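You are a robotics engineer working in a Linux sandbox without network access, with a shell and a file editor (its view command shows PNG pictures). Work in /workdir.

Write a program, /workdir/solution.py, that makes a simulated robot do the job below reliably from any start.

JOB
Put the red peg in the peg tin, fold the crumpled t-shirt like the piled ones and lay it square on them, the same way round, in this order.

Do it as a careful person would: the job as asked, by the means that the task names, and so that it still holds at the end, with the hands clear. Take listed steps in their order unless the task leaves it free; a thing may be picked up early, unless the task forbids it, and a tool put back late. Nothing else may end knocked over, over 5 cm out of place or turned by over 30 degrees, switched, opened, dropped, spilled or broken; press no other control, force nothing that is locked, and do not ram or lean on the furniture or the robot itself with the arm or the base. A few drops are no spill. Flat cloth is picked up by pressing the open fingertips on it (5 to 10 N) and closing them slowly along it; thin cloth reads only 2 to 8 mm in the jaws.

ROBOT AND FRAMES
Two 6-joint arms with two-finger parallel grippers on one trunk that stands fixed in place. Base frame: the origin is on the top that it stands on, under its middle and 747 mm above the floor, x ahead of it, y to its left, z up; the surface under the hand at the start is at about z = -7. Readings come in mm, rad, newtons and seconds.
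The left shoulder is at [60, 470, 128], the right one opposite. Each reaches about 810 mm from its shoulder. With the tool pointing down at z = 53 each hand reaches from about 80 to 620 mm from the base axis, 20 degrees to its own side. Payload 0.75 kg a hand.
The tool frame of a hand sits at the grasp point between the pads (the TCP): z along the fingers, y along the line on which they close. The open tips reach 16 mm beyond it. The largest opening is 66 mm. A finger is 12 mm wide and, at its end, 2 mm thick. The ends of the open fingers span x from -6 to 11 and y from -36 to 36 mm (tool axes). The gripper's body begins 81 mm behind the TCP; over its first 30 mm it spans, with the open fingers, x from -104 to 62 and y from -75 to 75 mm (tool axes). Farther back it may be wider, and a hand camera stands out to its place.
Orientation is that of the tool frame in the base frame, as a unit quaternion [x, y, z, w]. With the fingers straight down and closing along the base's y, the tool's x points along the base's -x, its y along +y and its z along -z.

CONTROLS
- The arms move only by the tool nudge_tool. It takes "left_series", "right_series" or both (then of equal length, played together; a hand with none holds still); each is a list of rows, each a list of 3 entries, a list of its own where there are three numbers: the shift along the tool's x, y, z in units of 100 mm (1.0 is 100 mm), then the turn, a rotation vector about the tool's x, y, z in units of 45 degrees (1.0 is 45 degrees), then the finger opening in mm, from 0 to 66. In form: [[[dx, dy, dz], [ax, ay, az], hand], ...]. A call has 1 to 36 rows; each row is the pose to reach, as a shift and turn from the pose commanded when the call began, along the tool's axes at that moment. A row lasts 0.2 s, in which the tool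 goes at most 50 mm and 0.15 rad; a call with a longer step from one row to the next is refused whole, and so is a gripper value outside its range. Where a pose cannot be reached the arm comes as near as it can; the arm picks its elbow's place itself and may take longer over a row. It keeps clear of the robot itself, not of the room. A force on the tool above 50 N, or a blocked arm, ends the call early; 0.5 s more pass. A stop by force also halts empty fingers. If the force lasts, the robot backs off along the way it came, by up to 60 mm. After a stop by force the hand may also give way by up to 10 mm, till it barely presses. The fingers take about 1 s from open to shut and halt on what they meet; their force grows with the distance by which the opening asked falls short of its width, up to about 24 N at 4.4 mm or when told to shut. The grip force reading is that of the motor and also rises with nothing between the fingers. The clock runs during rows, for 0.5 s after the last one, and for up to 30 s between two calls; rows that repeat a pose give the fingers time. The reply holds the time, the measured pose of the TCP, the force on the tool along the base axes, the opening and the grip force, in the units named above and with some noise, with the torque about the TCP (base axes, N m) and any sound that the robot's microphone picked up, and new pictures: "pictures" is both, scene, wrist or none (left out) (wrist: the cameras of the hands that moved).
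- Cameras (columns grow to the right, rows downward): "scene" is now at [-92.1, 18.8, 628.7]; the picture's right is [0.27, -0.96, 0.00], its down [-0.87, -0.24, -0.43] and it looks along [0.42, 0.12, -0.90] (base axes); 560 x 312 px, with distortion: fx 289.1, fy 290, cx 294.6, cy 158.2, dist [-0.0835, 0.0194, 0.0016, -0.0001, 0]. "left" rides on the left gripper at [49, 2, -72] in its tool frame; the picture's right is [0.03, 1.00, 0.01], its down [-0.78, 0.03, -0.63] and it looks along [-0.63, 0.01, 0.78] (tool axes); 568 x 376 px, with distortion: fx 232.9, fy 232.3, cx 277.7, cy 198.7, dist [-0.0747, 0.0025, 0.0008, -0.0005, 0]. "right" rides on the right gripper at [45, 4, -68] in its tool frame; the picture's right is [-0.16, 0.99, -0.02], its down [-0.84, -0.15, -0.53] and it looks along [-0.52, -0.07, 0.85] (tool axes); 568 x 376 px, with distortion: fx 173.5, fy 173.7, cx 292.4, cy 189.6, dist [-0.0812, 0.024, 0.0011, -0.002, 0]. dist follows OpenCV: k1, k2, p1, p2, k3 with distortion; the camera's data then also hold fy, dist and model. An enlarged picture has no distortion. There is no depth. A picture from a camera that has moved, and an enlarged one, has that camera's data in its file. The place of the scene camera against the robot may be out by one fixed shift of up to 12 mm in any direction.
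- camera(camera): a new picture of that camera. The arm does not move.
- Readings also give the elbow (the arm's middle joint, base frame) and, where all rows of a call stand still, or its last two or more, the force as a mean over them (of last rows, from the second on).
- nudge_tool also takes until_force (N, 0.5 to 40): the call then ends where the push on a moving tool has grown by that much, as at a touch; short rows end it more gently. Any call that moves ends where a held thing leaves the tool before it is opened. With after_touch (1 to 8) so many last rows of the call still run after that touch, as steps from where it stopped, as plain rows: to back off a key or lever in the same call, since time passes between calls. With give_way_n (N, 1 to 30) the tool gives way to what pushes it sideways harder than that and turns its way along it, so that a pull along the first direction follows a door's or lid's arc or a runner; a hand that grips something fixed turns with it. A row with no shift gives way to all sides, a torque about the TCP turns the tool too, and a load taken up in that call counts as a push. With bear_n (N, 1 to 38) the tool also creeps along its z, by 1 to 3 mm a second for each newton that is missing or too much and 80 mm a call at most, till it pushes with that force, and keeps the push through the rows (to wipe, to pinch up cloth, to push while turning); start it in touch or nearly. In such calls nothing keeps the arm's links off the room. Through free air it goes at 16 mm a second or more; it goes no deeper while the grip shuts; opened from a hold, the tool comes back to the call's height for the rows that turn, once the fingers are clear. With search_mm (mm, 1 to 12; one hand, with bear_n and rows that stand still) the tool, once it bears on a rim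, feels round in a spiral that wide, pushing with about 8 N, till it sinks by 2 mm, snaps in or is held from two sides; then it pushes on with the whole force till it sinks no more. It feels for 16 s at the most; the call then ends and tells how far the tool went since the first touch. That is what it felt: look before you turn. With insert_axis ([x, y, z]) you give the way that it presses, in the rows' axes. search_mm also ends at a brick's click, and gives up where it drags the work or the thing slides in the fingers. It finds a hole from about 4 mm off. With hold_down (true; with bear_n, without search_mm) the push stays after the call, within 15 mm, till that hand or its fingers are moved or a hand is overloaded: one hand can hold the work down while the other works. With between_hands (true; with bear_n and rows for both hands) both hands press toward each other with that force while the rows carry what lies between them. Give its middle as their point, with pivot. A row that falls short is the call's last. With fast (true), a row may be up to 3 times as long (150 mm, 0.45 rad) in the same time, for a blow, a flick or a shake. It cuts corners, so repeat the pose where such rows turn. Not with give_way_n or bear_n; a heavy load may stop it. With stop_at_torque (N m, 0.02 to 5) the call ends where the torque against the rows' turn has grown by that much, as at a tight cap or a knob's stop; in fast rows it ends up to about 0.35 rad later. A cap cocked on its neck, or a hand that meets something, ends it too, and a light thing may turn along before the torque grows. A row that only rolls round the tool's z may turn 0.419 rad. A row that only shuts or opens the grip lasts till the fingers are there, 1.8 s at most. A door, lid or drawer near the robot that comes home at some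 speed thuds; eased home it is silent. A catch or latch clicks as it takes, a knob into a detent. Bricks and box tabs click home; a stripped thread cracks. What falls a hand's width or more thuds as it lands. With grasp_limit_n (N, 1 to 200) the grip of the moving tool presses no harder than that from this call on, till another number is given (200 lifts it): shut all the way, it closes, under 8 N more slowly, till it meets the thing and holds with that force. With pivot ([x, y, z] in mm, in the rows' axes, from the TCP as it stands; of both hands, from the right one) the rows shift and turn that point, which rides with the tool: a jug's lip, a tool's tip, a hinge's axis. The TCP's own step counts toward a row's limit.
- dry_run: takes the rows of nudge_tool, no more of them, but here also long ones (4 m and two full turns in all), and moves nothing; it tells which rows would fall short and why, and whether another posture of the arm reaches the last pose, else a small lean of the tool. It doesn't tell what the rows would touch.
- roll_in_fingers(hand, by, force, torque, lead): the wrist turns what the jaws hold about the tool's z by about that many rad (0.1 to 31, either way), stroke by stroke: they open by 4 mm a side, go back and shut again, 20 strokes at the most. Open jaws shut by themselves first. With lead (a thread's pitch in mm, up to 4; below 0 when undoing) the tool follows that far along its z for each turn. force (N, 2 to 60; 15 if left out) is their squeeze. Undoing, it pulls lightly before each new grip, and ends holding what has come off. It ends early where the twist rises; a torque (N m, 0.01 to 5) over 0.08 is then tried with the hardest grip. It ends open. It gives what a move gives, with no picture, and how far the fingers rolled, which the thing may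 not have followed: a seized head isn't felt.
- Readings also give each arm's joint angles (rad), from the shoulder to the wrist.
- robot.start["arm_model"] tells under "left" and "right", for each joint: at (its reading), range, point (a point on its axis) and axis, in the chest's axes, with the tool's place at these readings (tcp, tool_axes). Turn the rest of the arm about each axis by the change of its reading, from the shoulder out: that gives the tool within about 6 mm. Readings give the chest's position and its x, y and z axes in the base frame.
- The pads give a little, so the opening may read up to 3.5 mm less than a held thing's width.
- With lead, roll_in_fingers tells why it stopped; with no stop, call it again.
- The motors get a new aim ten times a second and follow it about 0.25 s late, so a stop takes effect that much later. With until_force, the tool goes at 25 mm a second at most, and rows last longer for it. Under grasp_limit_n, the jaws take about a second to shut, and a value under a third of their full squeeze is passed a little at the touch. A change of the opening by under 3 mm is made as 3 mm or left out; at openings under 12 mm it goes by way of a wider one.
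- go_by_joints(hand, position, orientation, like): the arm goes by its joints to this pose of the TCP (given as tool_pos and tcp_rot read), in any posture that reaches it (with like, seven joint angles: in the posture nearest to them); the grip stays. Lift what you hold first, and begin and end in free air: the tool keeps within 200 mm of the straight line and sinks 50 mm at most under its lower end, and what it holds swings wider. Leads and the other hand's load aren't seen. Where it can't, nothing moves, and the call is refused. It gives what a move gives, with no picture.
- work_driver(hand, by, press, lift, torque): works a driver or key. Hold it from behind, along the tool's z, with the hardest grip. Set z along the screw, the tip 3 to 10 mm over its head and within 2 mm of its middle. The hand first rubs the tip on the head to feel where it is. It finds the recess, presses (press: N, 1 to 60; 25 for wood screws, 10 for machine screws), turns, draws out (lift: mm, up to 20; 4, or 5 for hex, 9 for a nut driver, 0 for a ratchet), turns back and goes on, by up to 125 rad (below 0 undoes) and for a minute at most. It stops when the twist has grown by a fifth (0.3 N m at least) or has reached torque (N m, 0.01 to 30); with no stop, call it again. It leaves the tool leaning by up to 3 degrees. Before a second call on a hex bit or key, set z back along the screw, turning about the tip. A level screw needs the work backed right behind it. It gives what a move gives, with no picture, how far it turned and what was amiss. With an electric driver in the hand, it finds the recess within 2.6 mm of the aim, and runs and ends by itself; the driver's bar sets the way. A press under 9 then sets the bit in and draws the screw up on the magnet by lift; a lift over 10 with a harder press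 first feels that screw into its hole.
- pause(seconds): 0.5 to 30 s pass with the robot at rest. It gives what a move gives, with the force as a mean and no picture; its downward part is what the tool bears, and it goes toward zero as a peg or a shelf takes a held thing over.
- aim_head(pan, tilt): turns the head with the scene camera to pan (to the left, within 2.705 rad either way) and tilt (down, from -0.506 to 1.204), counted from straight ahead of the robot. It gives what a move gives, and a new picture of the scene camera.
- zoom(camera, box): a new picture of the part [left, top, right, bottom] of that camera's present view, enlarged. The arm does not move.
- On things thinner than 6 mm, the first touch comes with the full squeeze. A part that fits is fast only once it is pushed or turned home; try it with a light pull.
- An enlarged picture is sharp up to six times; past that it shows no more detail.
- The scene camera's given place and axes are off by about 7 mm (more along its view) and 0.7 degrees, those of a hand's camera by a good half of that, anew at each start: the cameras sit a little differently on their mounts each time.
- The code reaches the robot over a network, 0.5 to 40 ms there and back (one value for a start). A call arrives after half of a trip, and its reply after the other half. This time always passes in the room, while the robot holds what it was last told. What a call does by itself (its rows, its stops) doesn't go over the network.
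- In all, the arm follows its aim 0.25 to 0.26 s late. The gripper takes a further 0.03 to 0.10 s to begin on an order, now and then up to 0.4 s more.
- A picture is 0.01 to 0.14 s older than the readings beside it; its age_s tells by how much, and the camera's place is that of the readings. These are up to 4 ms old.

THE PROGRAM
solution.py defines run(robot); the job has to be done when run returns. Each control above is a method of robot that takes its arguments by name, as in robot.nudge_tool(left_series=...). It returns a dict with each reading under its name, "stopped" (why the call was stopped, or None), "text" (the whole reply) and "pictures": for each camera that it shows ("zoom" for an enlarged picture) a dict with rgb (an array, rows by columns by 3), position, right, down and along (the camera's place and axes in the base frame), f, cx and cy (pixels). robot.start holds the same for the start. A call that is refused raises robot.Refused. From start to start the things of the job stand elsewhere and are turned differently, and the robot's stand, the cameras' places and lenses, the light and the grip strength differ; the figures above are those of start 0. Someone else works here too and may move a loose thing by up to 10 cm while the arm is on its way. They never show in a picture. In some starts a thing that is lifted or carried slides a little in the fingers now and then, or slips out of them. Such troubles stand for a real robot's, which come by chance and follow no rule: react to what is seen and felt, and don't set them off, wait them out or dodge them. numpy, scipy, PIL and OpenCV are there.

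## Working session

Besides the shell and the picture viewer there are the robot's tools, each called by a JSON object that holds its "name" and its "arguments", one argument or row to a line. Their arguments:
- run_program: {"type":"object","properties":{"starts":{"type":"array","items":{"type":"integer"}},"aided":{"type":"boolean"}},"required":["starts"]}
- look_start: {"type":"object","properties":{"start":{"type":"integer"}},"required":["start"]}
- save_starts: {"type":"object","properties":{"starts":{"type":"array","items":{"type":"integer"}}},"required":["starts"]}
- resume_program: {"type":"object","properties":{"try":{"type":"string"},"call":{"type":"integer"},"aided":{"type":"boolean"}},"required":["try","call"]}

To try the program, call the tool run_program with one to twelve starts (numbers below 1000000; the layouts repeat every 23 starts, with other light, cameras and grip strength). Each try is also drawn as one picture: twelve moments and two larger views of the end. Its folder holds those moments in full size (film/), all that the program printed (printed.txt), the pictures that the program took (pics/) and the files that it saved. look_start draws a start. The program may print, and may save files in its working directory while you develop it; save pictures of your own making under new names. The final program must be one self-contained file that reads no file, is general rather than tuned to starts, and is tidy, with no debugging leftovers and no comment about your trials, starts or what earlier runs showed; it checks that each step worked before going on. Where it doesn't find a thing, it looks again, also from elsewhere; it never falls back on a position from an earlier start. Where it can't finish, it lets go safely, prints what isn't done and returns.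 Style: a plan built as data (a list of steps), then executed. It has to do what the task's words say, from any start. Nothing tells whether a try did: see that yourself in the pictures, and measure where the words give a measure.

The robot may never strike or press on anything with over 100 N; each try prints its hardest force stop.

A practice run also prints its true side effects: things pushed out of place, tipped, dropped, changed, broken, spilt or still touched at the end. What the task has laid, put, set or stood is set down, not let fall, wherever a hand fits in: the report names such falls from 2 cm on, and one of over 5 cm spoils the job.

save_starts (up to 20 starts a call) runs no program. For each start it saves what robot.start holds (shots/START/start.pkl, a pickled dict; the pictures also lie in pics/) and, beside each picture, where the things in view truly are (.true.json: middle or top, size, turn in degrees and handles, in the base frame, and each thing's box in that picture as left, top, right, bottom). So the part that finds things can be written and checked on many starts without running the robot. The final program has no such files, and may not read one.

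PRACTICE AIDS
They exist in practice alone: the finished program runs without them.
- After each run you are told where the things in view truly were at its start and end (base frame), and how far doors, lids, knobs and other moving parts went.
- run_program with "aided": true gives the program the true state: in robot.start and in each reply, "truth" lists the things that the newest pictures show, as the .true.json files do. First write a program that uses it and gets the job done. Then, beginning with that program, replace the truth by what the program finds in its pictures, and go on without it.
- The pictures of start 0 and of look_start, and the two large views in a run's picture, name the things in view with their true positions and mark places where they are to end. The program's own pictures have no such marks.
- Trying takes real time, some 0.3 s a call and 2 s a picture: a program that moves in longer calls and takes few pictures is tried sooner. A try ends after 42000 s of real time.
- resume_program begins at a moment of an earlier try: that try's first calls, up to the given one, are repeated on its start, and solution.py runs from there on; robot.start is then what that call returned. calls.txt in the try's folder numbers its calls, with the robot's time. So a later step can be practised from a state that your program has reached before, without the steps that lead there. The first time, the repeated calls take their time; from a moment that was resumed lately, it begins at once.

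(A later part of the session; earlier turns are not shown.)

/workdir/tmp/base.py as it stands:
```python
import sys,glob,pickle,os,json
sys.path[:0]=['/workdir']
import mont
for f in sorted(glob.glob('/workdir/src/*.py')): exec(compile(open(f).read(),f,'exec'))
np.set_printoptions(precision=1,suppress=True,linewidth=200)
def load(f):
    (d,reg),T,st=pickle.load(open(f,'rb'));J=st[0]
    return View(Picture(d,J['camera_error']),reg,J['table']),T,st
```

```bash
cd /workdir && sed -n 901,1346p solution.py
```

```text
    if not job.is_free(xy):
        raise Trouble("the fingers cannot get at the shirt where it lies")
    for lean in sorted(range(-44, 45, 4), key=lambda lean: abs(lean - wish)):
        tip, rot = job.above(xy, 0), pointing(yaw, lean)
        if job.has_room(tip, rot) and all(job.arms.reaches(hand, tip + z * UP, rot) for z in (-5, 70)):
            return Way(tip, rot, opening)
    return Way(job.above(xy, 0), job.arms.leaning(hand, job.above(xy, 70)).rot, opening)


def both_hands(job, frame, half, path, yaw=None):
    """Ways for two hands that stay `half` either side of a frame's axis, through (u, height, least lean)."""
    return {h: [job.arms.leaning(h, job.above(frame.point(u, SIDE[h] * half), z), yaw, lean)
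                for u, z, lean in path] for h in HANDS}


def best_tip(job, tips, merit):
    tips = [tip for tip in tips if all(job.is_free(tip.point - inset * tip.outward) for inset in (20, 30))]
    if not tips:
        raise Trouble("no tip of the shirt sticks out")
    return max(tips, key=lambda tip: merit(tip.point))


def take_sleeves(job):
    """Lift the shirt by a sleeve or the tip that sticks out most, and take the tip that then trails on the table."""
    arms = job.arms
    outlines = see_shirt(job, 8, region=TABLE)
    tips, middle = tips_of(outlines[0]), middle_of(outlines[0])
    if job.next_tip is None:
        tip = best_tip(job, tips, lambda p: np.linalg.norm(p - middle) + 0.4 * (p - middle) @ direction(-45))
    else:
        tip = best_tip(job, tips, lambda p: -np.linalg.norm(p - job.next_tip))
    yaw = wrap(heading(tip.outward) + 30, 180) - 30
    job.pinch({"left": level_grip(job, "left", tip.point - 25 * tip.outward, yaw, 40)}, outlines,
              steps=[-10 * tip.outward] * 2)
    job.lifts += 1
    job.carry({"left": [arms.leaning("left", job.above(tip.point + (20, 20), 150), yaw),
                        arms.leaning("left", (300, 120, 362), -30, 30), arms.leaning("left", (400, 90, 510), -30, 50),
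                        arms.leaning("left", (415, 90, 455), -30, 50), arms.leaning("left", (500, 120, 319), -30, 45)]})
    trail = see_shirt(job, 8, region=((200, -80), (560, 300)))[0]
    tip = best_tip(job, [tip for tip in tips_of(trail, 60) if tip.point[0] < 500], lambda p: p @ direction(155))
    sleeve = Box(tip.point - 23 * tip.outward, np.clip(heading(-tip.outward), 20, 90))
    place, opening = sleeve.centre, 38
    if tip.point[1] < arms.tip("left")[1] + 20:  # the hem trails close on its right: keep to its left edge
        edge = next((v for v in range(14, 30) if depth_in(trail, sleeve.point(0, v)) < 0), 30)
        place, opening = sleeve.point(0, edge - 10), 31
    job.pinch({"right": level_grip(job, "right", place, sleeve.yaw, opening)},
              steps=[-10 * tip.outward] * 2, force=5, stages=1)


def lay_by_sleeves(job, half=SLEEVE_HOLD):
    """Stretch the shirt between the hands and draw it onto the table, so that its hem lies flat."""
    job.shirt = clear_frame(job, Box(vec(200, 70), 0), range(-40, 120, 5), (0, 4, 8, 12),
                            (-50, 40, 55, 300), (HALF_SPAN, HALF_SPAN, HALF_BODY + 10, HALF_BODY + 10))
    path = (340, 364, 45), (272, 270, 30), (150, 132, 10), (68, 54, 0), (0, 44, 0)
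    job.carry(both_hands(job, job.shirt, half, path))
    job.arms.grip(HANDS, 40)
    job.park()
    job.next_tip = job.shirt.point(0, HALF_SPAN if job.lifts % 2 else -HALF_SPAN)


def pinch_sleeves(job, outlines, sleeves):
    """Pinch a tip with each hand; gives half the distance at which the hands hold the shirt taut."""
    span = np.linalg.norm(sleeves["left"].point - sleeves["right"].point)
    if span < 300:
        raise Trouble("no second sleeve shows")
    grips = {h: level_grip(job, h, tip.point - 28 * tip.outward, job.arms.bearing(h, tip.point), 36)
             for h, tip in sleeves.items()}
    job.pinch(grips, outlines, steps=[-14 * sleeves[h].outward for h in HANDS], force=5, stages=1)
    return min(span / 2 - 10, SLEEVE_HOLD)


def find_hem(outlines, frame):
    """The left and right corner of the shirt at the far end of a frame, if they are those of its open hem."""
    shape = Shape(outlines[:1], frame)
    left, right = (frame.point(*vec(*shape.corner(h)) * (1, SIDE[h])) for h in HANDS)
    slant, bow = wrap(heading(left - right) - 90 - frame.yaw), depth_in(outlines[0], (left + right) / 2)
    return (left, right) if abs(slant) < 22 and abs(bow) < 28 and 278 < np.linalg.norm(left - right) < 345 else None


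def open_hem(job):
    """While a hand had a corner of the hem, the second sleeve lies ahead: lay the shirt again by both sleeves."""
    for _ in range(3):
        outlines = see_shirt(job, 3)
        if area(outlines[0]) < 75000:
            raise Trouble("the shirt has not opened")
        if find_hem(outlines, job.shirt):
            return
        tips, (ahead, left), middle = tips_of(outlines[0]), job.shirt.axes, middle_of(outlines[0])
        sleeves = {h: best_tip(job, tips, lambda p: p @ (SIDE[h] * left - 0.3 * ahead)) for h in HANDS}
        free = best_tip(job, tips, lambda p: p @ ahead + 0.4 * abs((p - middle) @ left))
        sleeves["left" if (free.point - middle) @ left > 0 else "right"] = free
        lay_by_sleeves(job, pinch_sleeves(job, outlines, sleeves))


def take_hem(job):
    """Take the shirt by the corners of its hem and lift it."""
    frame, outlines = job.shirt, see_shirt(job, 3)
    corners = find_hem(outlines, frame)
    if not corners:
        raise Trouble("the hem does not lie open")
    yaw = heading(corners[0] - corners[1]) - 90
    job.pinch({h: level_grip(job, h, Box(corner, yaw).point(-24, -SIDE[h] * 22), yaw, 42)
               for h, corner in zip(HANDS, corners)}, outlines, (2.6, 2.6), [-7 * direction(yaw)] * 2)
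    job.carry(both_hands(job, frame, HEM_HOLD, [(210, 250, 10), (110, 478, 55)], frame.yaw))


def lay_by_hem(job):
    """Lay the shirt that hangs by its hem out flat, collar ahead, and brush the fingers off its corners."""
    arms = job.arms
    job.shirt = lane = clear_frame(job, Box(vec(345, 95), 0), range(-50, 70, 5), (-4, 0, 4),
                                   (-215, 25, 45, 130, 200), (HALF_BODY + 10, HALF_BODY + 10, 210, 220, 110))
    far = min(190, 190 - 0.9 * (lane.point(190, 0)[1] - 130))
    job.carry(both_hands(job, lane, HEM_HOLD, [(far - 12, 470, 60)], lane.yaw), speed=150)
    path = (far, 428, 60), (far - 40, 395, 50), (-12, 212, 10), (-160, 62, 0), (-218, 20, 0)
    job.carry(both_hands(job, lane, HEM_HOLD, path, lane.yaw))
    arms.grip(HANDS, 22)
    arms.move({h: Way(arms.aim[h].tip + at(SIDE[h] * 22 * lane.axes[1], 4)) for h in HANDS})
    job.park()


def outermost_tips(job, outlines, left, right):
    """For each hand the tip that lies farthest toward its heading."""
    tips = tips_of(outlines[0])
    return {h: best_tip(job, tips, lambda p: p @ direction(toward)) for h, toward in zip(HANDS, (left, right))}


def change_sleeves(job, outlines):
    """Set the spread shirt down crosswise, let the hands change sleeves, and lay it by them."""
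    arms = job.arms
    half = pinch_sleeves(job, outlines, outermost_tips(job, outlines, 65, -65)) - 8
    path = ((420, 90), 0, 200), ((360, 80), 25, 300), ((340, 70), 55, 300), ((335, 50), 82, 270), ((335, 80), 82, 30)
    job.carry({h: [arms.leaning(h, job.above(Box(vec(*centre), yaw).point(0, SIDE[h] * half), z), yaw - 25 * SIDE[h])
                   for centre, yaw, z in path] for h in HANDS})
    arms.grip(HANDS, 40)
    job.park()
    outlines = see_shirt(job, 8, 28)
    lay_by_sleeves(job, pinch_sleeves(job, outlines, outermost_tips(job, outlines, -8, 172)))


def turn_face_up(job):
    """Turn the spread shirt over until its print shows."""
    for turns_left in (2, 1, 0):
        outlines, chest = see_face(job, 3)
        if chest is not None:
            return
        if not turns_left:
            raise Trouble("the shirt still lies face down")
        change_sleeves(job, outlines)
        for step in (open_hem, take_hem, lay_by_hem):
            step(job)


# ---------------------------------------------------------------- steps: folding

STIFF = 18.0  # how far pinched cloth stands out of the jaws before it hangs
PRINT_TO_FOLD, PRINT_TO_COLLAR = 95.0, 133.0
HALF_PILE = (114.0, 94.0)
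COLLAR_RISE = 8.0  # how far the collar stands beyond the shoulders
PATS = [(u, v) for v in (-42, -14, 42) for u in (76, 28, -20, -64, -90)]
DRAPE_GAINS = vec((1.3, -0.4, 0.6), (0.1, 1.4, 0.6), (0, 0, 1.1))  # from errors of the edges to changes of the aims
DRAPE_LIMITS = (45, -86, -8), (110, -20, 32)  # aims within which the trailing side lands on the pile
SECOND_BITE = {"left": 12, "right": 5}
CREASE_LEAN = {"left": -24, "right": 24}  # keeps the bodies of the hands apart


def see_front(job, height):
    """Outline of the shirt that lies face up, and a frame on its print."""
    outlines, chest = see_face(job, height)
    if chest is None:
        raise Trouble("the shirt does not lie face up")
    return outlines, Box(chest, job.shirt.yaw)


def crease_hold(job, hand, point, yaw, lean, roll=0.0, stiff=STIFF):
    """A pose that holds a crease along `yaw` and lets the cloth hang from `point`; None if out of reach.

    The hand rolls about the crease, and gives up some of its lean along it, as little as reach and trunk allow.
    """
    tilts = [(l, r) for l in range(lean - 16, lean + 17, 8) for r in range(-85, 86, 5)]
    for l, r in sorted(tilts, key=lambda t: 5 * (t[0] - lean) ** 2 + (t[1] - roll) ** 2):
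        rot = Rotation.from_rotvec(np.radians(r) * at(direction(yaw), 0)) * pointing(yaw, l)
        tip = point - stiff * (UP + rot.apply(UP)) * (1, 1, 0.3)
        if job.arms.reaches(hand, tip, rot) and trunk_gap(tip, rot) > 14:
            return Way(tip, rot)
    return None


def nearest_hold(job, hand, point, *how):
    """A crease hold at `point`, or as little nearer to the shoulder as it takes."""
    back = unit(at(job.arms.shoulder[hand] - point, 0))
    for short in range(0, 70, 5):
        way = crease_hold(job, hand, point + short * back, *how)
        if way:
            return way
    raise Trouble(f"the {hand} hand cannot reach {np.round(point)}")


def fold_in_half(job):
    """Lift the shirt by its waist and lay it down so that the lower half trails under the upper."""
    arms, bite, inset = job.arms, 46, 27
    outlines, flat = see_front(job, 3)
    for _ in range(2):
        shape = Shape(outlines, flat)
        hips = flat.point(-170, (shape.side("left", -230, -110) - shape.side("right", -230, -110)) / 2)
        flat = flat._replace(yaw=heading(flat.centre - hips))
    shape = Shape(outlines, flat)
    left, right = (shape.side(h, -125, -75) for h in HANDS)
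    collar, hem = shape.end(1, -80, 80, 70), shape.end(-1, -80, 80)
    if not (235 < left + right < 350 and 75 < collar < 165 and hem < -215):
        raise Trouble("the shirt does not lie flat")
    collar = np.clip(collar, 100, 122)
    flat = flat._replace(centre=flat.point((collar - HALF_LENGTH - PRINT_TO_FOLD) / 2, (left - right) / 2))
    half = (left + right) / 2 - inset
    job.pinch({h: level_grip(job, h, flat.point(0, SIDE[h] * half), flat.yaw - SIDE[h] * 90, bite, 8) for h in HANDS},
              outlines, (2.6, 2.6))

    job.shirt = goal = clear_frame(job, Box(vec(225, 35), 50), range(0, 31, 5), (0, 3),
                                   (-5, 20, 120, 220), (HALF_BODY + 5, 200, HALF_SPAN, HALF_BODY), (-1, 1))
    run_up = 265
    between = Box((flat.centre + goal.point(run_up, 0)) / 2, (flat.yaw + goal.yaw) / 2)

    def ways(path):
        return {h: [nearest_hold(job, h, job.above(frame.point(u, SIDE[h] * half), z), frame.yaw - SIDE[h] * 90, 8)
                    for frame, u, z in path] for h in HANDS}

    half = np.clip(HALF_BODY + 8 - inset, half + 5, half + 24)
    job.carry(ways([(flat, 0, 120), (flat, 0, 250), (between, 0, 262), (goal, run_up + 4, 250)]), speed=170)
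    path = (run_up, 218), (run_up - 105, 160), (105, 92), (58, 38), (bite / 2 - 4, 10)
    job.carry(ways([(goal, u, z) for u, z in path]), speed=150)
    arms.grip(HANDS, 20)
    arms.move({h: Way(arms.aim[h].tip + at(-22 * goal.axes[0], 14)) for h in HANDS}, speed=100)
    job.park()


def smooth_shoulders(job):
    """Stroke the sleeves of the halved shirt outward, which takes the pleats out of its shoulders."""
    arms, frame = job.arms, job.shirt
    outlines, chest = see_front(job, 6)
    shape, grips, slides = Shape(outlines, frame), {}, {}
    for hand in HANDS:
        cuff = shape.side(hand, 60, 170, 75)
        v = SIDE[hand] * (cuff - 24)
        u = np.clip((shape.end(1, v - 5, v + 5) + shape.end(-1, v - 5, v + 5)) / 2 + 10, 90, 135)
        if not job.is_free(frame.point(u, v)):
            return
        grips[hand] = level_grip(job, hand, frame.point(u, v), frame.yaw, 44)
        short = HALF_SPAN - cuff + SIDE[hand] * frame.local(chest.centre)[1]
        slides[hand] = at(np.clip(short, 9, 35) * vec(0.25, SIDE[hand]) @ frame.axes, 0)
    job.hover(grips, 10)
    for hand in HANDS:
        arms.bear(hand)
    arms.wipe(slides)
    job.park()


def take_crease(job):
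    """Pinch all layers of the halved shirt at both ends of its left crease."""
    outlines, shirt = see_front(job, 6)
    shape = Shape(outlines, shirt)
    slope = (shape.end(-1, -115, -55) - shape.end(-1, 55, 115)) / 170
    shirt = shirt._replace(yaw=shirt.yaw + np.degrees(slope))
    fold = Shape(outlines, shirt).end(-1, 60, 115)
    if abs(fold + PRINT_TO_FOLD) > 30:
        raise Trouble("the shirt is not folded at its waist")
    length = PRINT_TO_COLLAR - fold
    shirt = Box(shirt.point(fold + length / 2, 0), shirt.yaw)
    places = {"left": (length / 2 - 54, 104), "right": (20 - length / 2, 100)}
    held = job.pinch({h: level_grip(job, h, shirt.point(*places[h]), shirt.yaw, 50, CREASE_LEAN[h]) for h in HANDS},
                     outlines, (5.3, 3.6), vec((-12, 14), (3, 14)) @ shirt.axes, 9)
    job.shirt = shirt
    job.crease = {}
    for hand in HANDS:  # a hand that had to try again has more cloth beyond its fingers
        u, v = shirt.local(held[hand])
        job.crease[hand] = vec(u + 7 + 3 * SIDE[hand], -SECOND_BITE[hand] * (v > places[hand][1] + 1))


def crease_ways(job, path, stiff=STIFF):
    """Ways for the hands that hold the crease, through (frame, v, height over the pile, left roll, right roll)."""
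    return {h: [nearest_hold(job, h, job.above(frame.point(*job.crease[h] + (0, v)), PILE_HEIGHT + z),
                             frame.yaw, CREASE_LEAN[h], rolls[i], stiff) for frame, v, z, *rolls in path]
            for i, h in enumerate(HANDS)}


def drape(job, start, side, behind):
    """Let the hanging shirt down on the pile: to the right until its side trails under, then over to the left.

    The sleeve touches down with the hands at v = `start`, the side seam with them at `side` and `behind` the middle.
    """
    pile = job.pile

    def askew(part, skew=0):
        return Box(pile.point(-behind * part, 0), pile.yaw + skew)

    job.carry(crease_ways(job, [(askew(0.3), start, 365, -60, 0), (askew(0.3), start, 342, -60, 0)]), speed=120)
    swing = min(-84, side - 10)
    job.carry(crease_ways(job, [(askew(0.5, 3), start, 325, -60, 0), (askew(1, 9), side, 235, -60, 0),
                                (askew(1, 6), (side + 2 * swing) / 3, 185, -60, 0)]), speed=120, as_measured=True)
    job.carry(crease_ways(job, [(askew(1, 4), swing, 153, -60, 0), (askew(0.8, 3), -58, 134, -55, 0),
                                (askew(0.6, 2), -28, 117, -50, 0), (askew(0.4), 2, 93, -45, -10),
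                                (askew(0.2), 36, 64, -45, -20)]), speed=120, as_measured=True)
    job.carry(crease_ways(job, [(pile, 75, 26, -45, -35)], 0), speed=100)


def see_packet(job):
    """A view of the pile, and the outlines of the cloth in it."""
    view = job.view(around(job.pile.centre, 190))
    outlines = [outline for outline in view.footprints(view.cloth(), PILE_HEIGHT + 22) if area(outline) > 1000]
    if not outlines:
        raise Trouble("cannot see the pile")
    return view, outlines


def drape_error(job):
    """How far the shoulder, the side and the collar end of the held shirt lie beyond where they should."""
    packet = Shape(see_packet(job)[1], job.pile)
    places = np.arange(70, -60, -5)
    edge = np.array([packet.side("right", u, u + 5) for u in places]) - HALF_PILE[1]
    shows = np.logical_and.accumulate((np.diff(edge, prepend=0) > -5) | (places > 15))  # up to the forearm
    shoulder, side = np.polyval(np.polyfit(places[shows], edge[shows], 1), (55, -35))
    return vec(shoulder, side, packet.end(1, -85, -25, 80) - HALF_PILE[0]) + (2, -1, 5)


def lay_on_pile(job):
    """Carry the halved shirt by its crease and drape it on the pile, until its free edges lie on the pile's."""
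    arms, shirt, pile = job.arms, job.shirt, job.pile
    bring = [(shirt, 70, 90, 0, 0), (shirt, 30, 290, -20, 0), (Box(vec(260, -65), 35), 0, 345, -50, 0),
             (Box(vec(205, pile.centre[1]), 5), 30, 350, -60, 0), (pile, 30, 355, -60, 0)]
    lift = [(pile, 40, 110, -45, 0), (pile, 0, 230, -60, 0), (pile, 30, 365, -60, 0)]
    leave = [(pile, 95, 50, -45, -30), (pile, 80, 90, -45, 0), (pile, 30, 140, -50, 0)]
    job.carry(crease_ways(job, bring), speed=170)
    aims = vec(80, -63, 10)
    for tolerance in (10, 14, np.inf):
        drape(job, *aims)
        over = drape_error(job)
        change = np.clip(aims + DRAPE_GAINS @ over, *DRAPE_LIMITS) - aims
        if max(*np.abs(over), 0.8 * abs(over[0] - over[1])) < tolerance or np.abs(change).max() < tolerance:
            break
        aims += change
        job.carry(crease_ways(job, lift), speed=170)
    arms.grip(HANDS, 20)
    job.on_pile = True
    job.guide(crease_ways(job, leave, 0), speed=100)
    arms.move({"left": arms.leaning("left", (330, 60, 190)), "right": arms.leaning("right", (200, -200, 190))})
    job.park()


def pat_packet(job):
    """Pat the folds of the laid shirt down to the thickness of a piled one."""
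    arms, pile = job.arms, job.pile
    spots = [job.above(pile.point(*place), 1.5 * PILE_HEIGHT) for place in PATS]
    job.hover({"right": Way(spots[0], pointing(pile.yaw), 56)}, 30, 40)
    upheld = -arms.lag("right")[2]
    for spot in spots:
        arms.move({"right": [Way(spot + (upheld + z) * UP) for z in (55, 10, 0, 0, 0, 55)]}, speed=120)
    arms.move({"right": Way(spots[0] + 80 * UP)})  # away from the trunk before the hand turns
    job.park(["right"])


def check_packet(job):
    """Check that the shirt has stayed on the pile and lies square and smooth on it."""
    for outline in loose_cloth(job.view(WHOLE_VIEW), job.pile, PILE_HEIGHT):
        if area(outline) > 5000 and job.pile.beyond(outline).max() > 100:
            job.on_pile = False
            raise Trouble("the shirt has not stayed on the pile")
    view, outlines = see_packet(job)
    chest = find_print(view, outlines[0], PILE_HEIGHT + 26)
    packet, box, (length, width) = Shape(outlines, job.pile), Box.around(outlines[0]), HALF_PILE
    outmost, bulk = (vec(packet.end(1, -width, width, share) - length, -packet.end(-1, -width, width, share) - length,
                         *(packet.side(h, -length, length, share) - width - 5 for h in HANDS)) for share in (97, 60))
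    for edge, over, usual in zip(("front", "rear") + HANDS, outmost, bulk + (COLLAR_RISE, 0, 0, 0)):
        if abs(over) > 21:
            raise Trouble(f"the shirt's {edge} edge is {abs(over):.0f} mm off the pile's")
        if over - usual > 15:
            raise Trouble(f"cloth sticks out at the shirt's {edge} edge")
    if outmost.reshape(2, 2).sum(1).max() > 25:
        raise Trouble("the folded shirt is larger than the piled ones")
    cuts = [(bulk[end] + length + bulk[side] + width + 5 - (packet.points @ (u, v)).max()) / np.sqrt(2)
            for end, u in ((0, 1), (1, -1)) for side, v in ((2, 1), (3, -1))]
    if max(cuts) > 32 or area(outlines[0]) < 0.855 * box.length * box.width:
        raise Trouble("the folded shirt is not square")
    if chest is None or (np.abs(job.pile.local(chest) - (-15, -6)) > (27, 23)).any():
        raise Trouble("the shirt is not folded about its middle")
    if pleat_shade(view, Box(job.pile.point(-15, 0), job.pile.yaw, 190, 190).outline, PILE_HEIGHT + 22) > 0.3:
        raise Trouble("the folded shirt is not smooth")


def clear_pile(job):
    """Take the shirt off the pile again, if it has been laid there badly."""
    if job.on_pile:
        shoulder = job.above(job.pile.point(60, -50), PILE_HEIGHT + 18)
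        job.pinch({"right": Way(shoulder, pointing(job.pile.yaw + 60), 44)}, force=5, stages=1)
        job.on_pile = False
        job.let_go()


# ---------------------------------------------------------------- the plan

# After trouble a step is taken again from `again_from`, up to `tries` times and until `patience` seconds have passed.
Step = namedtuple("Step", "do part again_from tries patience", defaults=(8, 2200.0))
PEG, SHIRT = "putting the red peg in the tin", "folding the t-shirt neatly onto the pile"
PLAN = [
    Step(calibrate, PEG, calibrate),
    Step(survey, PEG, survey),
    Step(feel_table, PEG, survey),
    Step(stow_peg, PEG, stow_peg),
    Step(clear_pile, SHIRT, clear_pile),
    Step(survey, SHIRT, survey),
    Step(take_sleeves, SHIRT, clear_pile),
    Step(lay_by_sleeves, SHIRT, clear_pile),
    Step(open_hem, SHIRT, clear_pile, 14),
    Step(take_hem, SHIRT, clear_pile, 10),
    Step(lay_by_hem, SHIRT, clear_pile),
    Step(turn_face_up, SHIRT, clear_pile),
    Step(fold_in_half, SHIRT, clear_pile),
    Step(smooth_shoulders, SHIRT, clear_pile),
    Step(locate_pile, SHIRT, locate_pile),
    Step(take_crease, SHIRT, clear_pile),
    Step(lay_on_pile, SHIRT, clear_pile),
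    Step(pat_packet, SHIRT, pat_packet),
    Step(check_packet, SHIRT, clear_pile, 3, 1200.0),
    Step(stow_peg, "checking that the red peg is still in the tin", stow_peg, 2),
]


def execute(job, plan):
    """Take the steps in turn, going back after trouble; gives the steps that are left undone."""
    place, failures = 0, Counter()
    while place < len(plan):
        step = plan[place]
        try:
            step.do(job)
            place += 1
        except Exception as trouble:  # also a refused call, or a picture that makes no sense
            print(f"{step.do.__name__}: {trouble}")
            job.let_go()
            failures[step] += 1
            if failures[step] == step.tries or job.arms.reading["t"] > step.patience:
                break
            while not isinstance(trouble, Miss) and plan[place].do is not step.again_from:
                place -= 1
    return plan[place:]


def run(robot):
    for part in dict.fromkeys(step.part for step in execute(Job(robot), PLAN)):
        print("Not done:", part)
```

{"name": "run_program", "arguments": {
  "starts": [654,655,656,657,658,659,660,661,662,663,664,670]
}}

```text
start 654: the program ran to its end; ended at 272 s after 149 calls; force stops 0; side effects: none; picture: runs/073_start654/film.png
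truly, at the start (base frame, mm): red peg middle [281.0, -25.0, 6.0], turned 29.0 degrees; peg tin top [361.0, -244.0, 3.0], turned -70.0 degrees; green t-shirt middle [112.0, 202.0, 24.0], its own corners (two of the hem, then the upper outer ends) [[126.0, 190.0, 0.0], [116.0, 256.0, 0.0], [109.0, 297.0, 4.0], [147.0, 110.0, -1.0]], the middle of its top edge [154.0, 310.0, 0.0], 23% lying open; blue peg middle [371.0, -212.0, 10.0], turned -70.0 degrees; peg tin middle [361.0, -244.0, 16.0], turned -70.0 degrees; folded green t-shirt middle [51.0, -199.0, 30.0], turned -93.0 degrees; folded green t-shirt middle [61.0, -197.0, 9.0], turned -95.0 degrees; washing basket middle [460.0, 520.0, 33.0], turned -22.0 degrees
truly, at the end (base frame, mm): red peg middle [358.0, -260.0, 10.0], turned -73.0 degrees; peg tin top [361.0, -244.0, 3.0], turned -70.0 degrees; green t-shirt middle [49.0, -197.0, 51.0], its own corners (two of the hem, then the upper outer ends) [[144.0, -177.0, 49.0], [131.0, -228.0, 42.0], [81.0, -157.0, 41.0], [79.0, -232.0, 50.0]], the middle of its top edge [155.0, -196.0, 45.0], 29% lying open; washing basket middle [460.0, 520.0, 33.0], turned -22.0 degrees; peg tin middle [361.0, -244.0, 16.0], turned -70.0 degrees; blue peg middle [371.0, -212.0, 10.0], turned -70.0 degrees; folded green t-shirt middle [51.0, -199.0, 30.0], turned -93.0 degrees; folded green t-shirt middle [61.0, -197.0, 9.0], turned -95.0 degrees

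start 655: the program ran to its end; ended at 335 s after 172 calls; force stops 0; side effects: none; picture: runs/073_start655/film.png
truly, at the start (base frame, mm): red peg middle [401.0, 53.0, 4.0], turned -153.0 degrees; peg tin top [301.0, -204.0, 1.0], turned -103.0 degrees; green t-shirt middle [113.0, 150.0, 22.0], its own corners (two of the hem, then the upper outer ends) [[131.0, 145.0, -2.0], [90.0, 198.0, -2.0], [64.0, 231.0, 2.0], [188.0, 85.0, -3.0]], the middle of its top edge [97.0, 264.0, -2.0], 24% lying open; blue peg middle [325.0, -184.0, 8.0], turned -103.0 degrees; peg tin middle [301.0, -204.0, 14.0], turned -103.0 degrees; folded green t-shirt middle [54.0, -195.0, 28.0], turned -96.0 degrees; folded green t-shirt middle [64.0, -195.0, 7.0], turned -98.0 degrees; washing basket middle [470.0, 549.0, 30.0], turned 23.0 degrees
truly, at the end (base frame, mm): red peg middle [296.0, -222.0, 8.0], turned -100.0 degrees; peg tin top [302.0, -202.0, 1.0], turned -103.0 degrees; green t-shirt middle [46.0, -192.0, 50.0], its own corners (two of the hem, then the upper outer ends) [[146.0, -173.0, 41.0], [122.0, -202.0, 40.0], [79.0, -154.0, 39.0], [58.0, -220.0, 50.0]], the middle of its top edge [153.0, -205.0, 43.0], 28% lying open; washing basket middle [470.0, 549.0, 30.0], turned 23.0 degrees; peg tin middle [302.0, -202.0, 14.0], turned -103.0 degrees; blue peg middle [327.0, -182.0, 8.0], turned -101.0 degrees; folded green t-shirt middle [54.0, -184.0, 28.0], turned -97.0 degrees; folded green t-shirt middle [64.0, -186.0, 7.0], turned -100.0 degrees

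start 656: the program ran to its end; ended at 305 s after 163 calls; force stops 0; side effects: none; picture: runs/073_start656/film.png
truly, at the start (base frame, mm): red peg middle [110.0, 3.0, 6.0], turned 65.0 degrees; peg tin top [325.0, -128.0, 3.0], turned -77.0 degrees; green t-shirt middle [135.0, 174.0, 24.0], its own corners (two of the hem, then the upper outer ends) [[151.0, 166.0, 0.0], [125.0, 227.0, 0.0], [108.0, 265.0, 4.0], [191.0, 93.0, 0.0]], the middle of its top edge [149.0, 288.0, 0.0], 24% lying open; blue peg middle [339.0, -97.0, 10.0], turned -77.0 degrees; peg tin middle [325.0, -128.0, 15.0], turned -77.0 degrees; folded green t-shirt middle [32.0, -235.0, 30.0], turned -97.0 degrees; folded green t-shirt middle [42.0, -234.0, 9.0], turned -100.0 degrees
truly, at the end (base frame, mm): red peg middle [323.0, -143.0, 10.0], turned 104.0 degrees; peg tin top [325.0, -128.0, 3.0], turned -77.0 degrees; green t-shirt middle [27.0, -238.0, 52.0], its own corners (two of the hem, then the upper outer ends) [[124.0, -193.0, 45.0], [109.0, -269.0, 44.0], [84.0, -201.0, 41.0], [49.0, -265.0, 51.0]], the middle of its top edge [122.0, -257.0, 54.0], 27% lying open; washing basket middle [495.0, 568.0, 34.0], turned 11.0 degrees; peg tin middle [325.0, -128.0, 15.0], turned -77.0 degrees; folded green t-shirt middle [32.0, -235.0, 30.0], turned -97.0 degrees; folded green t-shirt middle [42.0, -234.0, 9.0], turned -100.0 degrees; blue peg middle [340.0, -96.0, 10.0], turned -74.0 degrees

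start 657: the program ran to its end; ended at 289 s after 155 calls; force stops 0; side effects: none; picture: runs/073_start657/film.png
truly, at the start (base frame, mm): red peg middle [318.0, -11.0, 6.0], turned -63.0 degrees; peg tin top [234.0, -275.0, 3.0], turned -106.0 degrees; green t-shirt middle [171.0, 163.0, 24.0], its own corners (two of the hem, then the upper outer ends) [[190.0, 162.0, 0.0], [142.0, 208.0, 0.0], [111.0, 237.0, 4.0], [254.0, 110.0, -1.0]], the middle of its top edge [140.0, 274.0, 0.0], 24% lying open; blue peg middle [259.0, -255.0, 11.0], turned -106.0 degrees; peg tin middle [234.0, -275.0, 17.0], turned -106.0 degrees; washing basket middle [459.0, 440.0, 32.0], turned -22.0 degrees; folded green t-shirt middle [-18.0, -229.0, 29.0], turned -91.0 degrees; folded green t-shirt middle [-5.0, -222.0, 8.0], turned -93.0 degrees
truly, at the end (base frame, mm): red peg middle [225.0, -285.0, 11.0], turned 73.0 degrees; peg tin top [233.0, -277.0, 3.0], turned -107.0 degrees; green t-shirt middle [-34.0, -225.0, 52.0], its own corners (two of the hem, then the upper outer ends) [[63.0, -177.0, 49.0], [44.0, -218.0, 41.0], [-18.0, -189.0, 41.0], [-30.0, -260.0, 52.0]], the middle of its top edge [80.0, -216.0, 52.0], 29% lying open; washing basket middle [459.0, 440.0, 32.0], turned -22.0 degrees; peg tin middle [233.0, -277.0, 17.0], turned -107.0 degrees; blue peg middle [263.0, -258.0, 11.0], turned -107.0 degrees; folded green t-shirt middle [-5.0, -222.0, 8.0], turned -93.0 degrees

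start 658: the program ran to its end; ended at 293 s after 157 calls; force stops 0; side effects: none; picture: runs/073_start658/film.png
truly, at the start (base frame, mm): red peg middle [355.0, -21.0, 3.0], turned -76.0 degrees; peg tin top [333.0, -197.0, 0.0], turned -96.0 degrees; green t-shirt middle [205.0, 146.0, 21.0], its own corners (two of the hem, then the upper outer ends) [[220.0, 135.0, -3.0], [204.0, 199.0, -3.0], [193.0, 240.0, 1.0], [248.0, 57.0, -4.0]], the middle of its top edge [237.0, 256.0, -3.0], 24% lying open; blue peg middle [353.0, -174.0, 8.0], turned -96.0 degrees; peg tin middle [333.0, -197.0, 14.0], turned -96.0 degrees; folded green t-shirt middle [94.0, -218.0, 27.0], turned -92.0 degrees; folded green t-shirt middle [104.0, -218.0, 5.0], turned -95.0 degrees
truly, at the end (base frame, mm): red peg middle [326.0, -207.0, 8.0], turned -102.0 degrees; peg tin top [333.0, -197.0, 0.0], turned -96.0 degrees; green t-shirt middle [90.0, -223.0, 49.0], its own corners (two of the hem, then the upper outer ends) [[186.0, -188.0, 47.0], [169.0, -214.0, 39.0], [119.0, -170.0, 39.0], [120.0, -266.0, 46.0]], the middle of its top edge [201.0, -221.0, 42.0], 28% lying open; washing basket middle [448.0, 605.0, 33.0], turned 10.0 degrees; peg tin middle [333.0, -197.0, 14.0], turned -96.0 degrees; blue peg middle [356.0, -175.0, 8.0], turned -94.0 degrees; folded green t-shirt middle [97.0, -215.0, 27.0], turned -91.0 degrees; folded green t-shirt middle [106.0, -217.0, 5.0], turned -95.0 degrees

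start 659: the program ran to its end; ended at 318 s after 163 calls; force stops 0; side effects: none; picture: runs/073_start659/film.png
truly, at the start (base frame, mm): red peg middle [279.0, 18.0, 7.0], turned 104.0 degrees; peg tin top [349.0, -167.0, 3.0], turned -108.0 degrees; green t-shirt middle [159.0, 192.0, 24.0], its own corners (two of the hem, then the upper outer ends) [[177.0, 184.0, 0.0], [146.0, 243.0, 0.0], [127.0, 281.0, 4.0], [221.0, 114.0, 0.0]], the middle of its top edge [166.0, 306.0, 0.0], 24% lying open; blue peg middle [376.0, -151.0, 11.0], turned -108.0 degrees; peg tin middle [349.0, -167.0, 16.0], turned -108.0 degrees; folded green t-shirt middle [54.0, -225.0, 30.0], turned -89.0 degrees; folded green t-shirt middle [64.0, -222.0, 9.0], turned -92.0 degrees; washing basket middle [461.0, 556.0, 37.0], turned -3.0 degrees
truly, at the end (base frame, mm): red peg middle [343.0, -176.0, 11.0], turned 71.0 degrees; peg tin top [349.0, -167.0, 3.0], turned -108.0 degrees; green t-shirt middle [41.0, -223.0, 53.0], its own corners (two of the hem, then the upper outer ends) [[138.0, -156.0, 42.0], [142.0, -229.0, 41.0], [59.0, -175.0, 41.0], [64.0, -247.0, 55.0]], the middle of its top edge [144.0, -226.0, 55.0], 28% lying open; washing basket middle [461.0, 556.0, 37.0], turned -3.0 degrees; peg tin middle [349.0, -167.0, 16.0], turned -108.0 degrees; blue peg middle [379.0, -151.0, 11.0], turned -104.0 degrees; folded green t-shirt middle [54.0, -225.0, 30.0], turned -89.0 degrees; folded green t-shirt middle [64.0, -222.0, 9.0], turned -92.0 degrees

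start 660: the program ran to its end; ended at 285 s after 157 calls; force stops 0; side effects: none; picture: runs/073_start660/film.png
truly, at the start (base frame, mm): red peg middle [382.0, 118.0, 7.0], turned -147.0 degrees; peg tin top [323.0, -153.0, 3.0], turned -83.0 degrees; green t-shirt middle [172.0, 190.0, 24.0], its own corners (two of the hem, then the upper outer ends) [[190.0, 184.0, 0.0], [153.0, 240.0, 0.0], [129.0, 275.0, 4.0], [242.0, 120.0, 0.0]], the middle of its top edge [165.0, 305.0, 0.0], 24% lying open; blue peg middle [338.0, -128.0, 11.0], turned -83.0 degrees; peg tin middle [323.0, -153.0, 16.0], turned -83.0 degrees; folded green t-shirt middle [29.0, -180.0, 30.0], turned -97.0 degrees; folded green t-shirt middle [39.0, -180.0, 9.0], turned -100.0 degrees; washing basket middle [478.0, 528.0, 34.0], turned 3.0 degrees
truly, at the end (base frame, mm): red peg middle [319.0, -180.0, 11.0], turned -86.0 degrees; peg tin top [321.0, -154.0, 3.0], turned -87.0 degrees; green t-shirt middle [22.0, -181.0, 51.0], its own corners (two of the hem, then the upper outer ends) [[98.0, -174.0, 48.0], [109.0, -223.0, 51.0], [82.0, -140.0, 42.0], [26.0, -217.0, 53.0]], the middle of its top edge [127.0, -201.0, 43.0], 28% lying open; washing basket middle [478.0, 528.0, 34.0], turned 3.0 degrees; peg tin middle [321.0, -154.0, 16.0], turned -87.0 degrees; blue peg middle [338.0, -129.0, 11.0], turned -87.0 degrees; folded green t-shirt middle [39.0, -180.0, 9.0], turned -100.0 degrees

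start 661: the program ran to its end; ended at 334 s after 170 calls; force stops 0; side effects: none; picture: runs/073_start661/film.png
truly, at the start (base frame, mm): red peg middle [302.0, 114.0, 5.0], turned -155.0 degrees; peg tin top [338.0, -138.0, 1.0], turned -73.0 degrees; green t-shirt middle [176.0, 220.0, 23.0], its own corners (two of the hem, then the upper outer ends) [[191.0, 209.0, -2.0], [174.0, 273.0, -1.0], [162.0, 314.0, 3.0], [220.0, 132.0, -2.0]], the middle of its top edge [206.0, 331.0, -1.0], 24% lying open; blue peg middle [348.0, -107.0, 10.0], turned -73.0 degrees; peg tin middle [338.0, -138.0, 16.0], turned -73.0 degrees; folded green t-shirt middle [56.0, -254.0, 28.0], turned -91.0 degrees; folded green t-shirt middle [66.0, -251.0, 7.0], turned -93.0 degrees; washing basket middle [491.0, 604.0, 33.0], turned -3.0 degrees
truly, at the end (base frame, mm): red peg middle [339.0, -151.0, 10.0], turned -75.0 degrees; peg tin top [337.0, -139.0, 1.0], turned -74.0 degrees; green t-shirt middle [45.0, -255.0, 51.0], its own corners (two of the hem, then the upper outer ends) [[144.0, -184.0, 40.0], [114.0, -242.0, 44.0], [98.0, -202.0, 40.0], [55.0, -272.0, 59.0]], the middle of its top edge [143.0, -247.0, 56.0], 27% lying open; washing basket middle [491.0, 604.0, 33.0], turned -3.0 degrees; folded green t-shirt middle [57.0, -248.0, 28.0], turned -90.0 degrees; folded green t-shirt middle [67.0, -245.0, 7.0], turned -93.0 degrees; peg tin middle [337.0, -139.0, 16.0], turned -74.0 degrees; blue peg middle [347.0, -108.0, 10.0], turned -74.0 degrees

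start 662: the program ran to its end; ended at 309 s after 162 calls; force stops 0; side effects: none; picture: runs/073_start662/film.png
truly, at the start (base frame, mm): red peg middle [118.0, 27.0, -1.0], turned 6.0 degrees; peg tin top [384.0, -84.0, -5.0], turned -76.0 degrees; green t-shirt middle [117.0, 213.0, 16.0], its own corners (two of the hem, then the upper outer ends) [[133.0, 203.0, -8.0], [111.0, 266.0, -8.0], [97.0, 306.0, -4.0], [167.0, 128.0, -9.0]], the middle of its top edge [140.0, 326.0, -8.0], 24% lying open; blue peg middle [396.0, -55.0, 3.0], turned -76.0 degrees; peg tin middle [384.0, -84.0, 9.0], turned -76.0 degrees; folded green t-shirt middle [61.0, -244.0, 22.0], turned -88.0 degrees; folded green t-shirt middle [71.0, -240.0, 1.0], turned -91.0 degrees; washing basket middle [455.0, 585.0, 26.0], turned -23.0 degrees
truly, at the end (base frame, mm): red peg middle [385.0, -102.0, 3.0], turned 103.0 degrees; peg tin top [385.0, -84.0, -5.0], turned -76.0 degrees; green t-shirt middle [52.0, -248.0, 43.0], its own corners (two of the hem, then the upper outer ends) [[152.0, -194.0, 34.0], [117.0, -231.0, 34.0], [91.0, -199.0, 33.0], [77.0, -284.0, 45.0]], the middle of its top edge [164.0, -239.0, 35.0], 28% lying open; washing basket middle [455.0, 585.0, 26.0], turned -23.0 degrees; folded green t-shirt middle [61.0, -244.0, 22.0], turned -88.0 degrees; folded green t-shirt middle [71.0, -240.0, 1.0], turned -91.0 degrees; peg tin middle [385.0, -84.0, 9.0], turned -76.0 degrees; blue peg middle [401.0, -54.0, 3.0], turned -73.0 degrees

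start 663: the program ran to its end; ended at 284 s after 157 calls; force stops 0; side effects: none; picture: runs/073_start663/film.png
truly, at the start (base frame, mm): red peg middle [251.0, -32.0, 2.0], turned 99.0 degrees; peg tin top [304.0, -222.0, -2.0], turned -101.0 degrees; green t-shirt middle [50.0, 159.0, 19.0], its own corners (two of the hem, then the upper outer ends) [[69.0, 156.0, -5.0], [24.0, 206.0, -5.0], [-5.0, 236.0, -1.0], [130.0, 101.0, -6.0]], the middle of its top edge [26.0, 272.0, -5.0], 24% lying open; blue peg middle [328.0, -200.0, 6.0], turned -101.0 degrees; peg tin middle [304.0, -222.0, 12.0], turned -101.0 degrees; folded green t-shirt middle [0.0, -231.0, 25.0], turned -86.0 degrees; folded green t-shirt middle [10.0, -226.0, 4.0], turned -89.0 degrees
truly, at the end (base frame, mm): red peg middle [299.0, -233.0, 6.0], turned 82.0 degrees; peg tin top [304.0, -222.0, -2.0], turned -101.0 degrees; green t-shirt middle [-17.0, -230.0, 48.0], its own corners (two of the hem, then the upper outer ends) [[73.0, -199.0, 41.0], [62.0, -224.0, 37.0], [11.0, -178.0, 36.0], [-10.0, -263.0, 44.0]], the middle of its top edge [96.0, -222.0, 37.0], 28% lying open; washing basket middle [348.0, 521.0, 29.0], turned -3.0 degrees; peg tin middle [304.0, -222.0, 12.0], turned -101.0 degrees; blue peg middle [331.0, -200.0, 6.0], turned -96.0 degrees; folded green t-shirt middle [10.0, -226.0, 4.0], turned -89.0 degrees

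start 664: the program ran to its end; ended at 1183 s after 585 calls; force stops 0; side effects: none; picture: runs/073_start664/film.png
truly, at the start (base frame, mm): red peg middle [101.0, 24.0, 4.0], turned 43.0 degrees; peg tin top [317.0, -199.0, -1.0], turned -94.0 degrees; green t-shirt middle [182.0, 183.0, 21.0], its own corners (two of the hem, then the upper outer ends) [[197.0, 171.0, -4.0], [183.0, 236.0, -4.0], [174.0, 277.0, 0.0], [222.0, 92.0, -4.0]], the middle of its top edge [218.0, 292.0, -3.0], 24% lying open; blue peg middle [338.0, -175.0, 8.0], turned -94.0 degrees; peg tin middle [317.0, -199.0, 13.0], turned -94.0 degrees; folded green t-shirt middle [39.0, -232.0, 26.0], turned -95.0 degrees; folded green t-shirt middle [50.0, -229.0, 5.0], turned -98.0 degrees; washing basket middle [562.0, 509.0, 29.0], turned -7.0 degrees
truly, at the end (base frame, mm): red peg middle [307.0, -216.0, 8.0], turned 86.0 degrees; peg tin top [312.0, -207.0, -1.0], turned -93.0 degrees; green t-shirt middle [33.0, -232.0, 50.0], its own corners (two of the hem, then the upper outer ends) [[114.0, -228.0, 38.0], [131.0, -244.0, 38.0], [60.0, -185.0, 38.0], [41.0, -270.0, 48.0]], the middle of its top edge [136.0, -242.0, 49.0], 27% lying open; peg tin middle [312.0, -207.0, 13.0], turned -93.0 degrees; blue peg middle [336.0, -181.0, 8.0], turned -88.0 degrees; washing basket middle [562.0, 509.0, 29.0], turned -7.0 degrees; folded green t-shirt middle [44.0, -232.0, 26.0], turned -94.0 degrees; folded green t-shirt middle [50.0, -229.0, 5.0], turned -98.0 degrees
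check_packet: the folded shirt is not square
turn_face_up: the shirt has moved
turn_face_up: no second sleeve shows
take_sleeves: the fingers did not take up the cloth
take_sleeves: the right hand cannot reach [454. 212.  66.]
take_sleeves: a hand did not get to its place
turn_face_up: no second sleeve shows
open_hem: the shirt has not opened

start 670: the program ran to its end; ended at 270 s after 150 calls; force stops 0; side effects: none; picture: runs/073_start670/film.png
truly, at the start (base frame, mm): red peg middle [388.0, 44.0, 0.0], turned -123.0 degrees; peg tin top [232.0, -255.0, -4.0], turned -103.0 degrees; green t-shirt middle [171.0, 202.0, 18.0], its own corners (two of the hem, then the upper outer ends) [[189.0, 197.0, -7.0], [150.0, 251.0, -7.0], [125.0, 285.0, -3.0], [244.0, 135.0, -7.0]], the middle of its top edge [160.0, 316.0, -6.0], 24% lying open; blue peg middle [255.0, -235.0, 5.0], turned -103.0 degrees; peg tin middle [232.0, -255.0, 11.0], turned -103.0 degrees; folded green t-shirt middle [20.0, -204.0, 23.0], turned -93.0 degrees; folded green t-shirt middle [31.0, -200.0, 2.0], turned -96.0 degrees
truly, at the end (base frame, mm): red peg middle [223.0, -273.0, 5.0], turned -107.0 degrees; peg tin top [232.0, -260.0, -4.0], turned -111.0 degrees; green t-shirt middle [17.0, -206.0, 47.0], its own corners (two of the hem, then the upper outer ends) [[107.0, -191.0, 35.0], [114.0, -211.0, 35.0], [68.0, -179.0, 40.0], [9.0, -215.0, 55.0]], the middle of its top edge [120.0, -213.0, 47.0], 29% lying open; peg tin middle [232.0, -260.0, 11.0], turned -111.0 degrees; blue peg middle [262.0, -243.0, 5.0], turned -113.0 degrees; washing basket middle [457.0, 578.0, 25.0], turned -13.0 degrees; folded green t-shirt middle [20.0,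 -204.0, 23.0], turned -93.0 degrees; folded green t-shirt middle [31.0, -200.0, 2.0], turned -96.0 degrees
```

```bash
cd /workdir; python3 ev10.py 073 4; cmp solution.py runs/073_start654/solution.py && echo same
```

```text
073_start654 front -2 rear 0 right 1 left 6 right edge [2, 0, 0, 0, -3] print [-7.  1.]
073_start655 front -2 rear 1 right 6 left 12 right edge [2, 7, 4, 1, -3] print [-16.  -5.]
073_start656 front -6 rear 0 right 8 left 7 right edge [8, 6, 6, 3, 0] print [-17. -10.]
073_start657 front -6 rear 0 right 6 left 5 right edge [-9, -6, -3, 2, 3] print [-14.  -2.]
073_start658 front 5 rear 5 right 10 left 7 right edge [0, 4, 6, 8, 9] print [-12. -15.]
073_start659 front -9 rear 0 right 2 left 7 right edge [-1, 2, 2, 2, 2] print [-24.  -9.]
073_start660 front 4 rear 5 right 4 left 2 right edge [3, 2, 3, 0, -4] print [-17.  -9.]
073_start661 front -5 rear 3 right 11 left 16 right edge [3, 3, 2, 7, 11] print [-15. -24.]
073_start662 front 0 rear -2 right 7 left 6 right edge [4, 3, 5, 5, 8] print [-11.  -8.]
073_start663 front -3 rear 6 right 6 left 7 right edge [-5, -2, 0, 4, 6] print [-18.  -3.]
073_start664 front 0 rear -3 right 10 left 6 right edge [3, 8, 10, 6, 2] print [ -7. -14.]
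073_start670 front 0 rear -4 right 13 left 1 right edge [13, 8, 7, 3, -1] print [-11. -11.]
same
```

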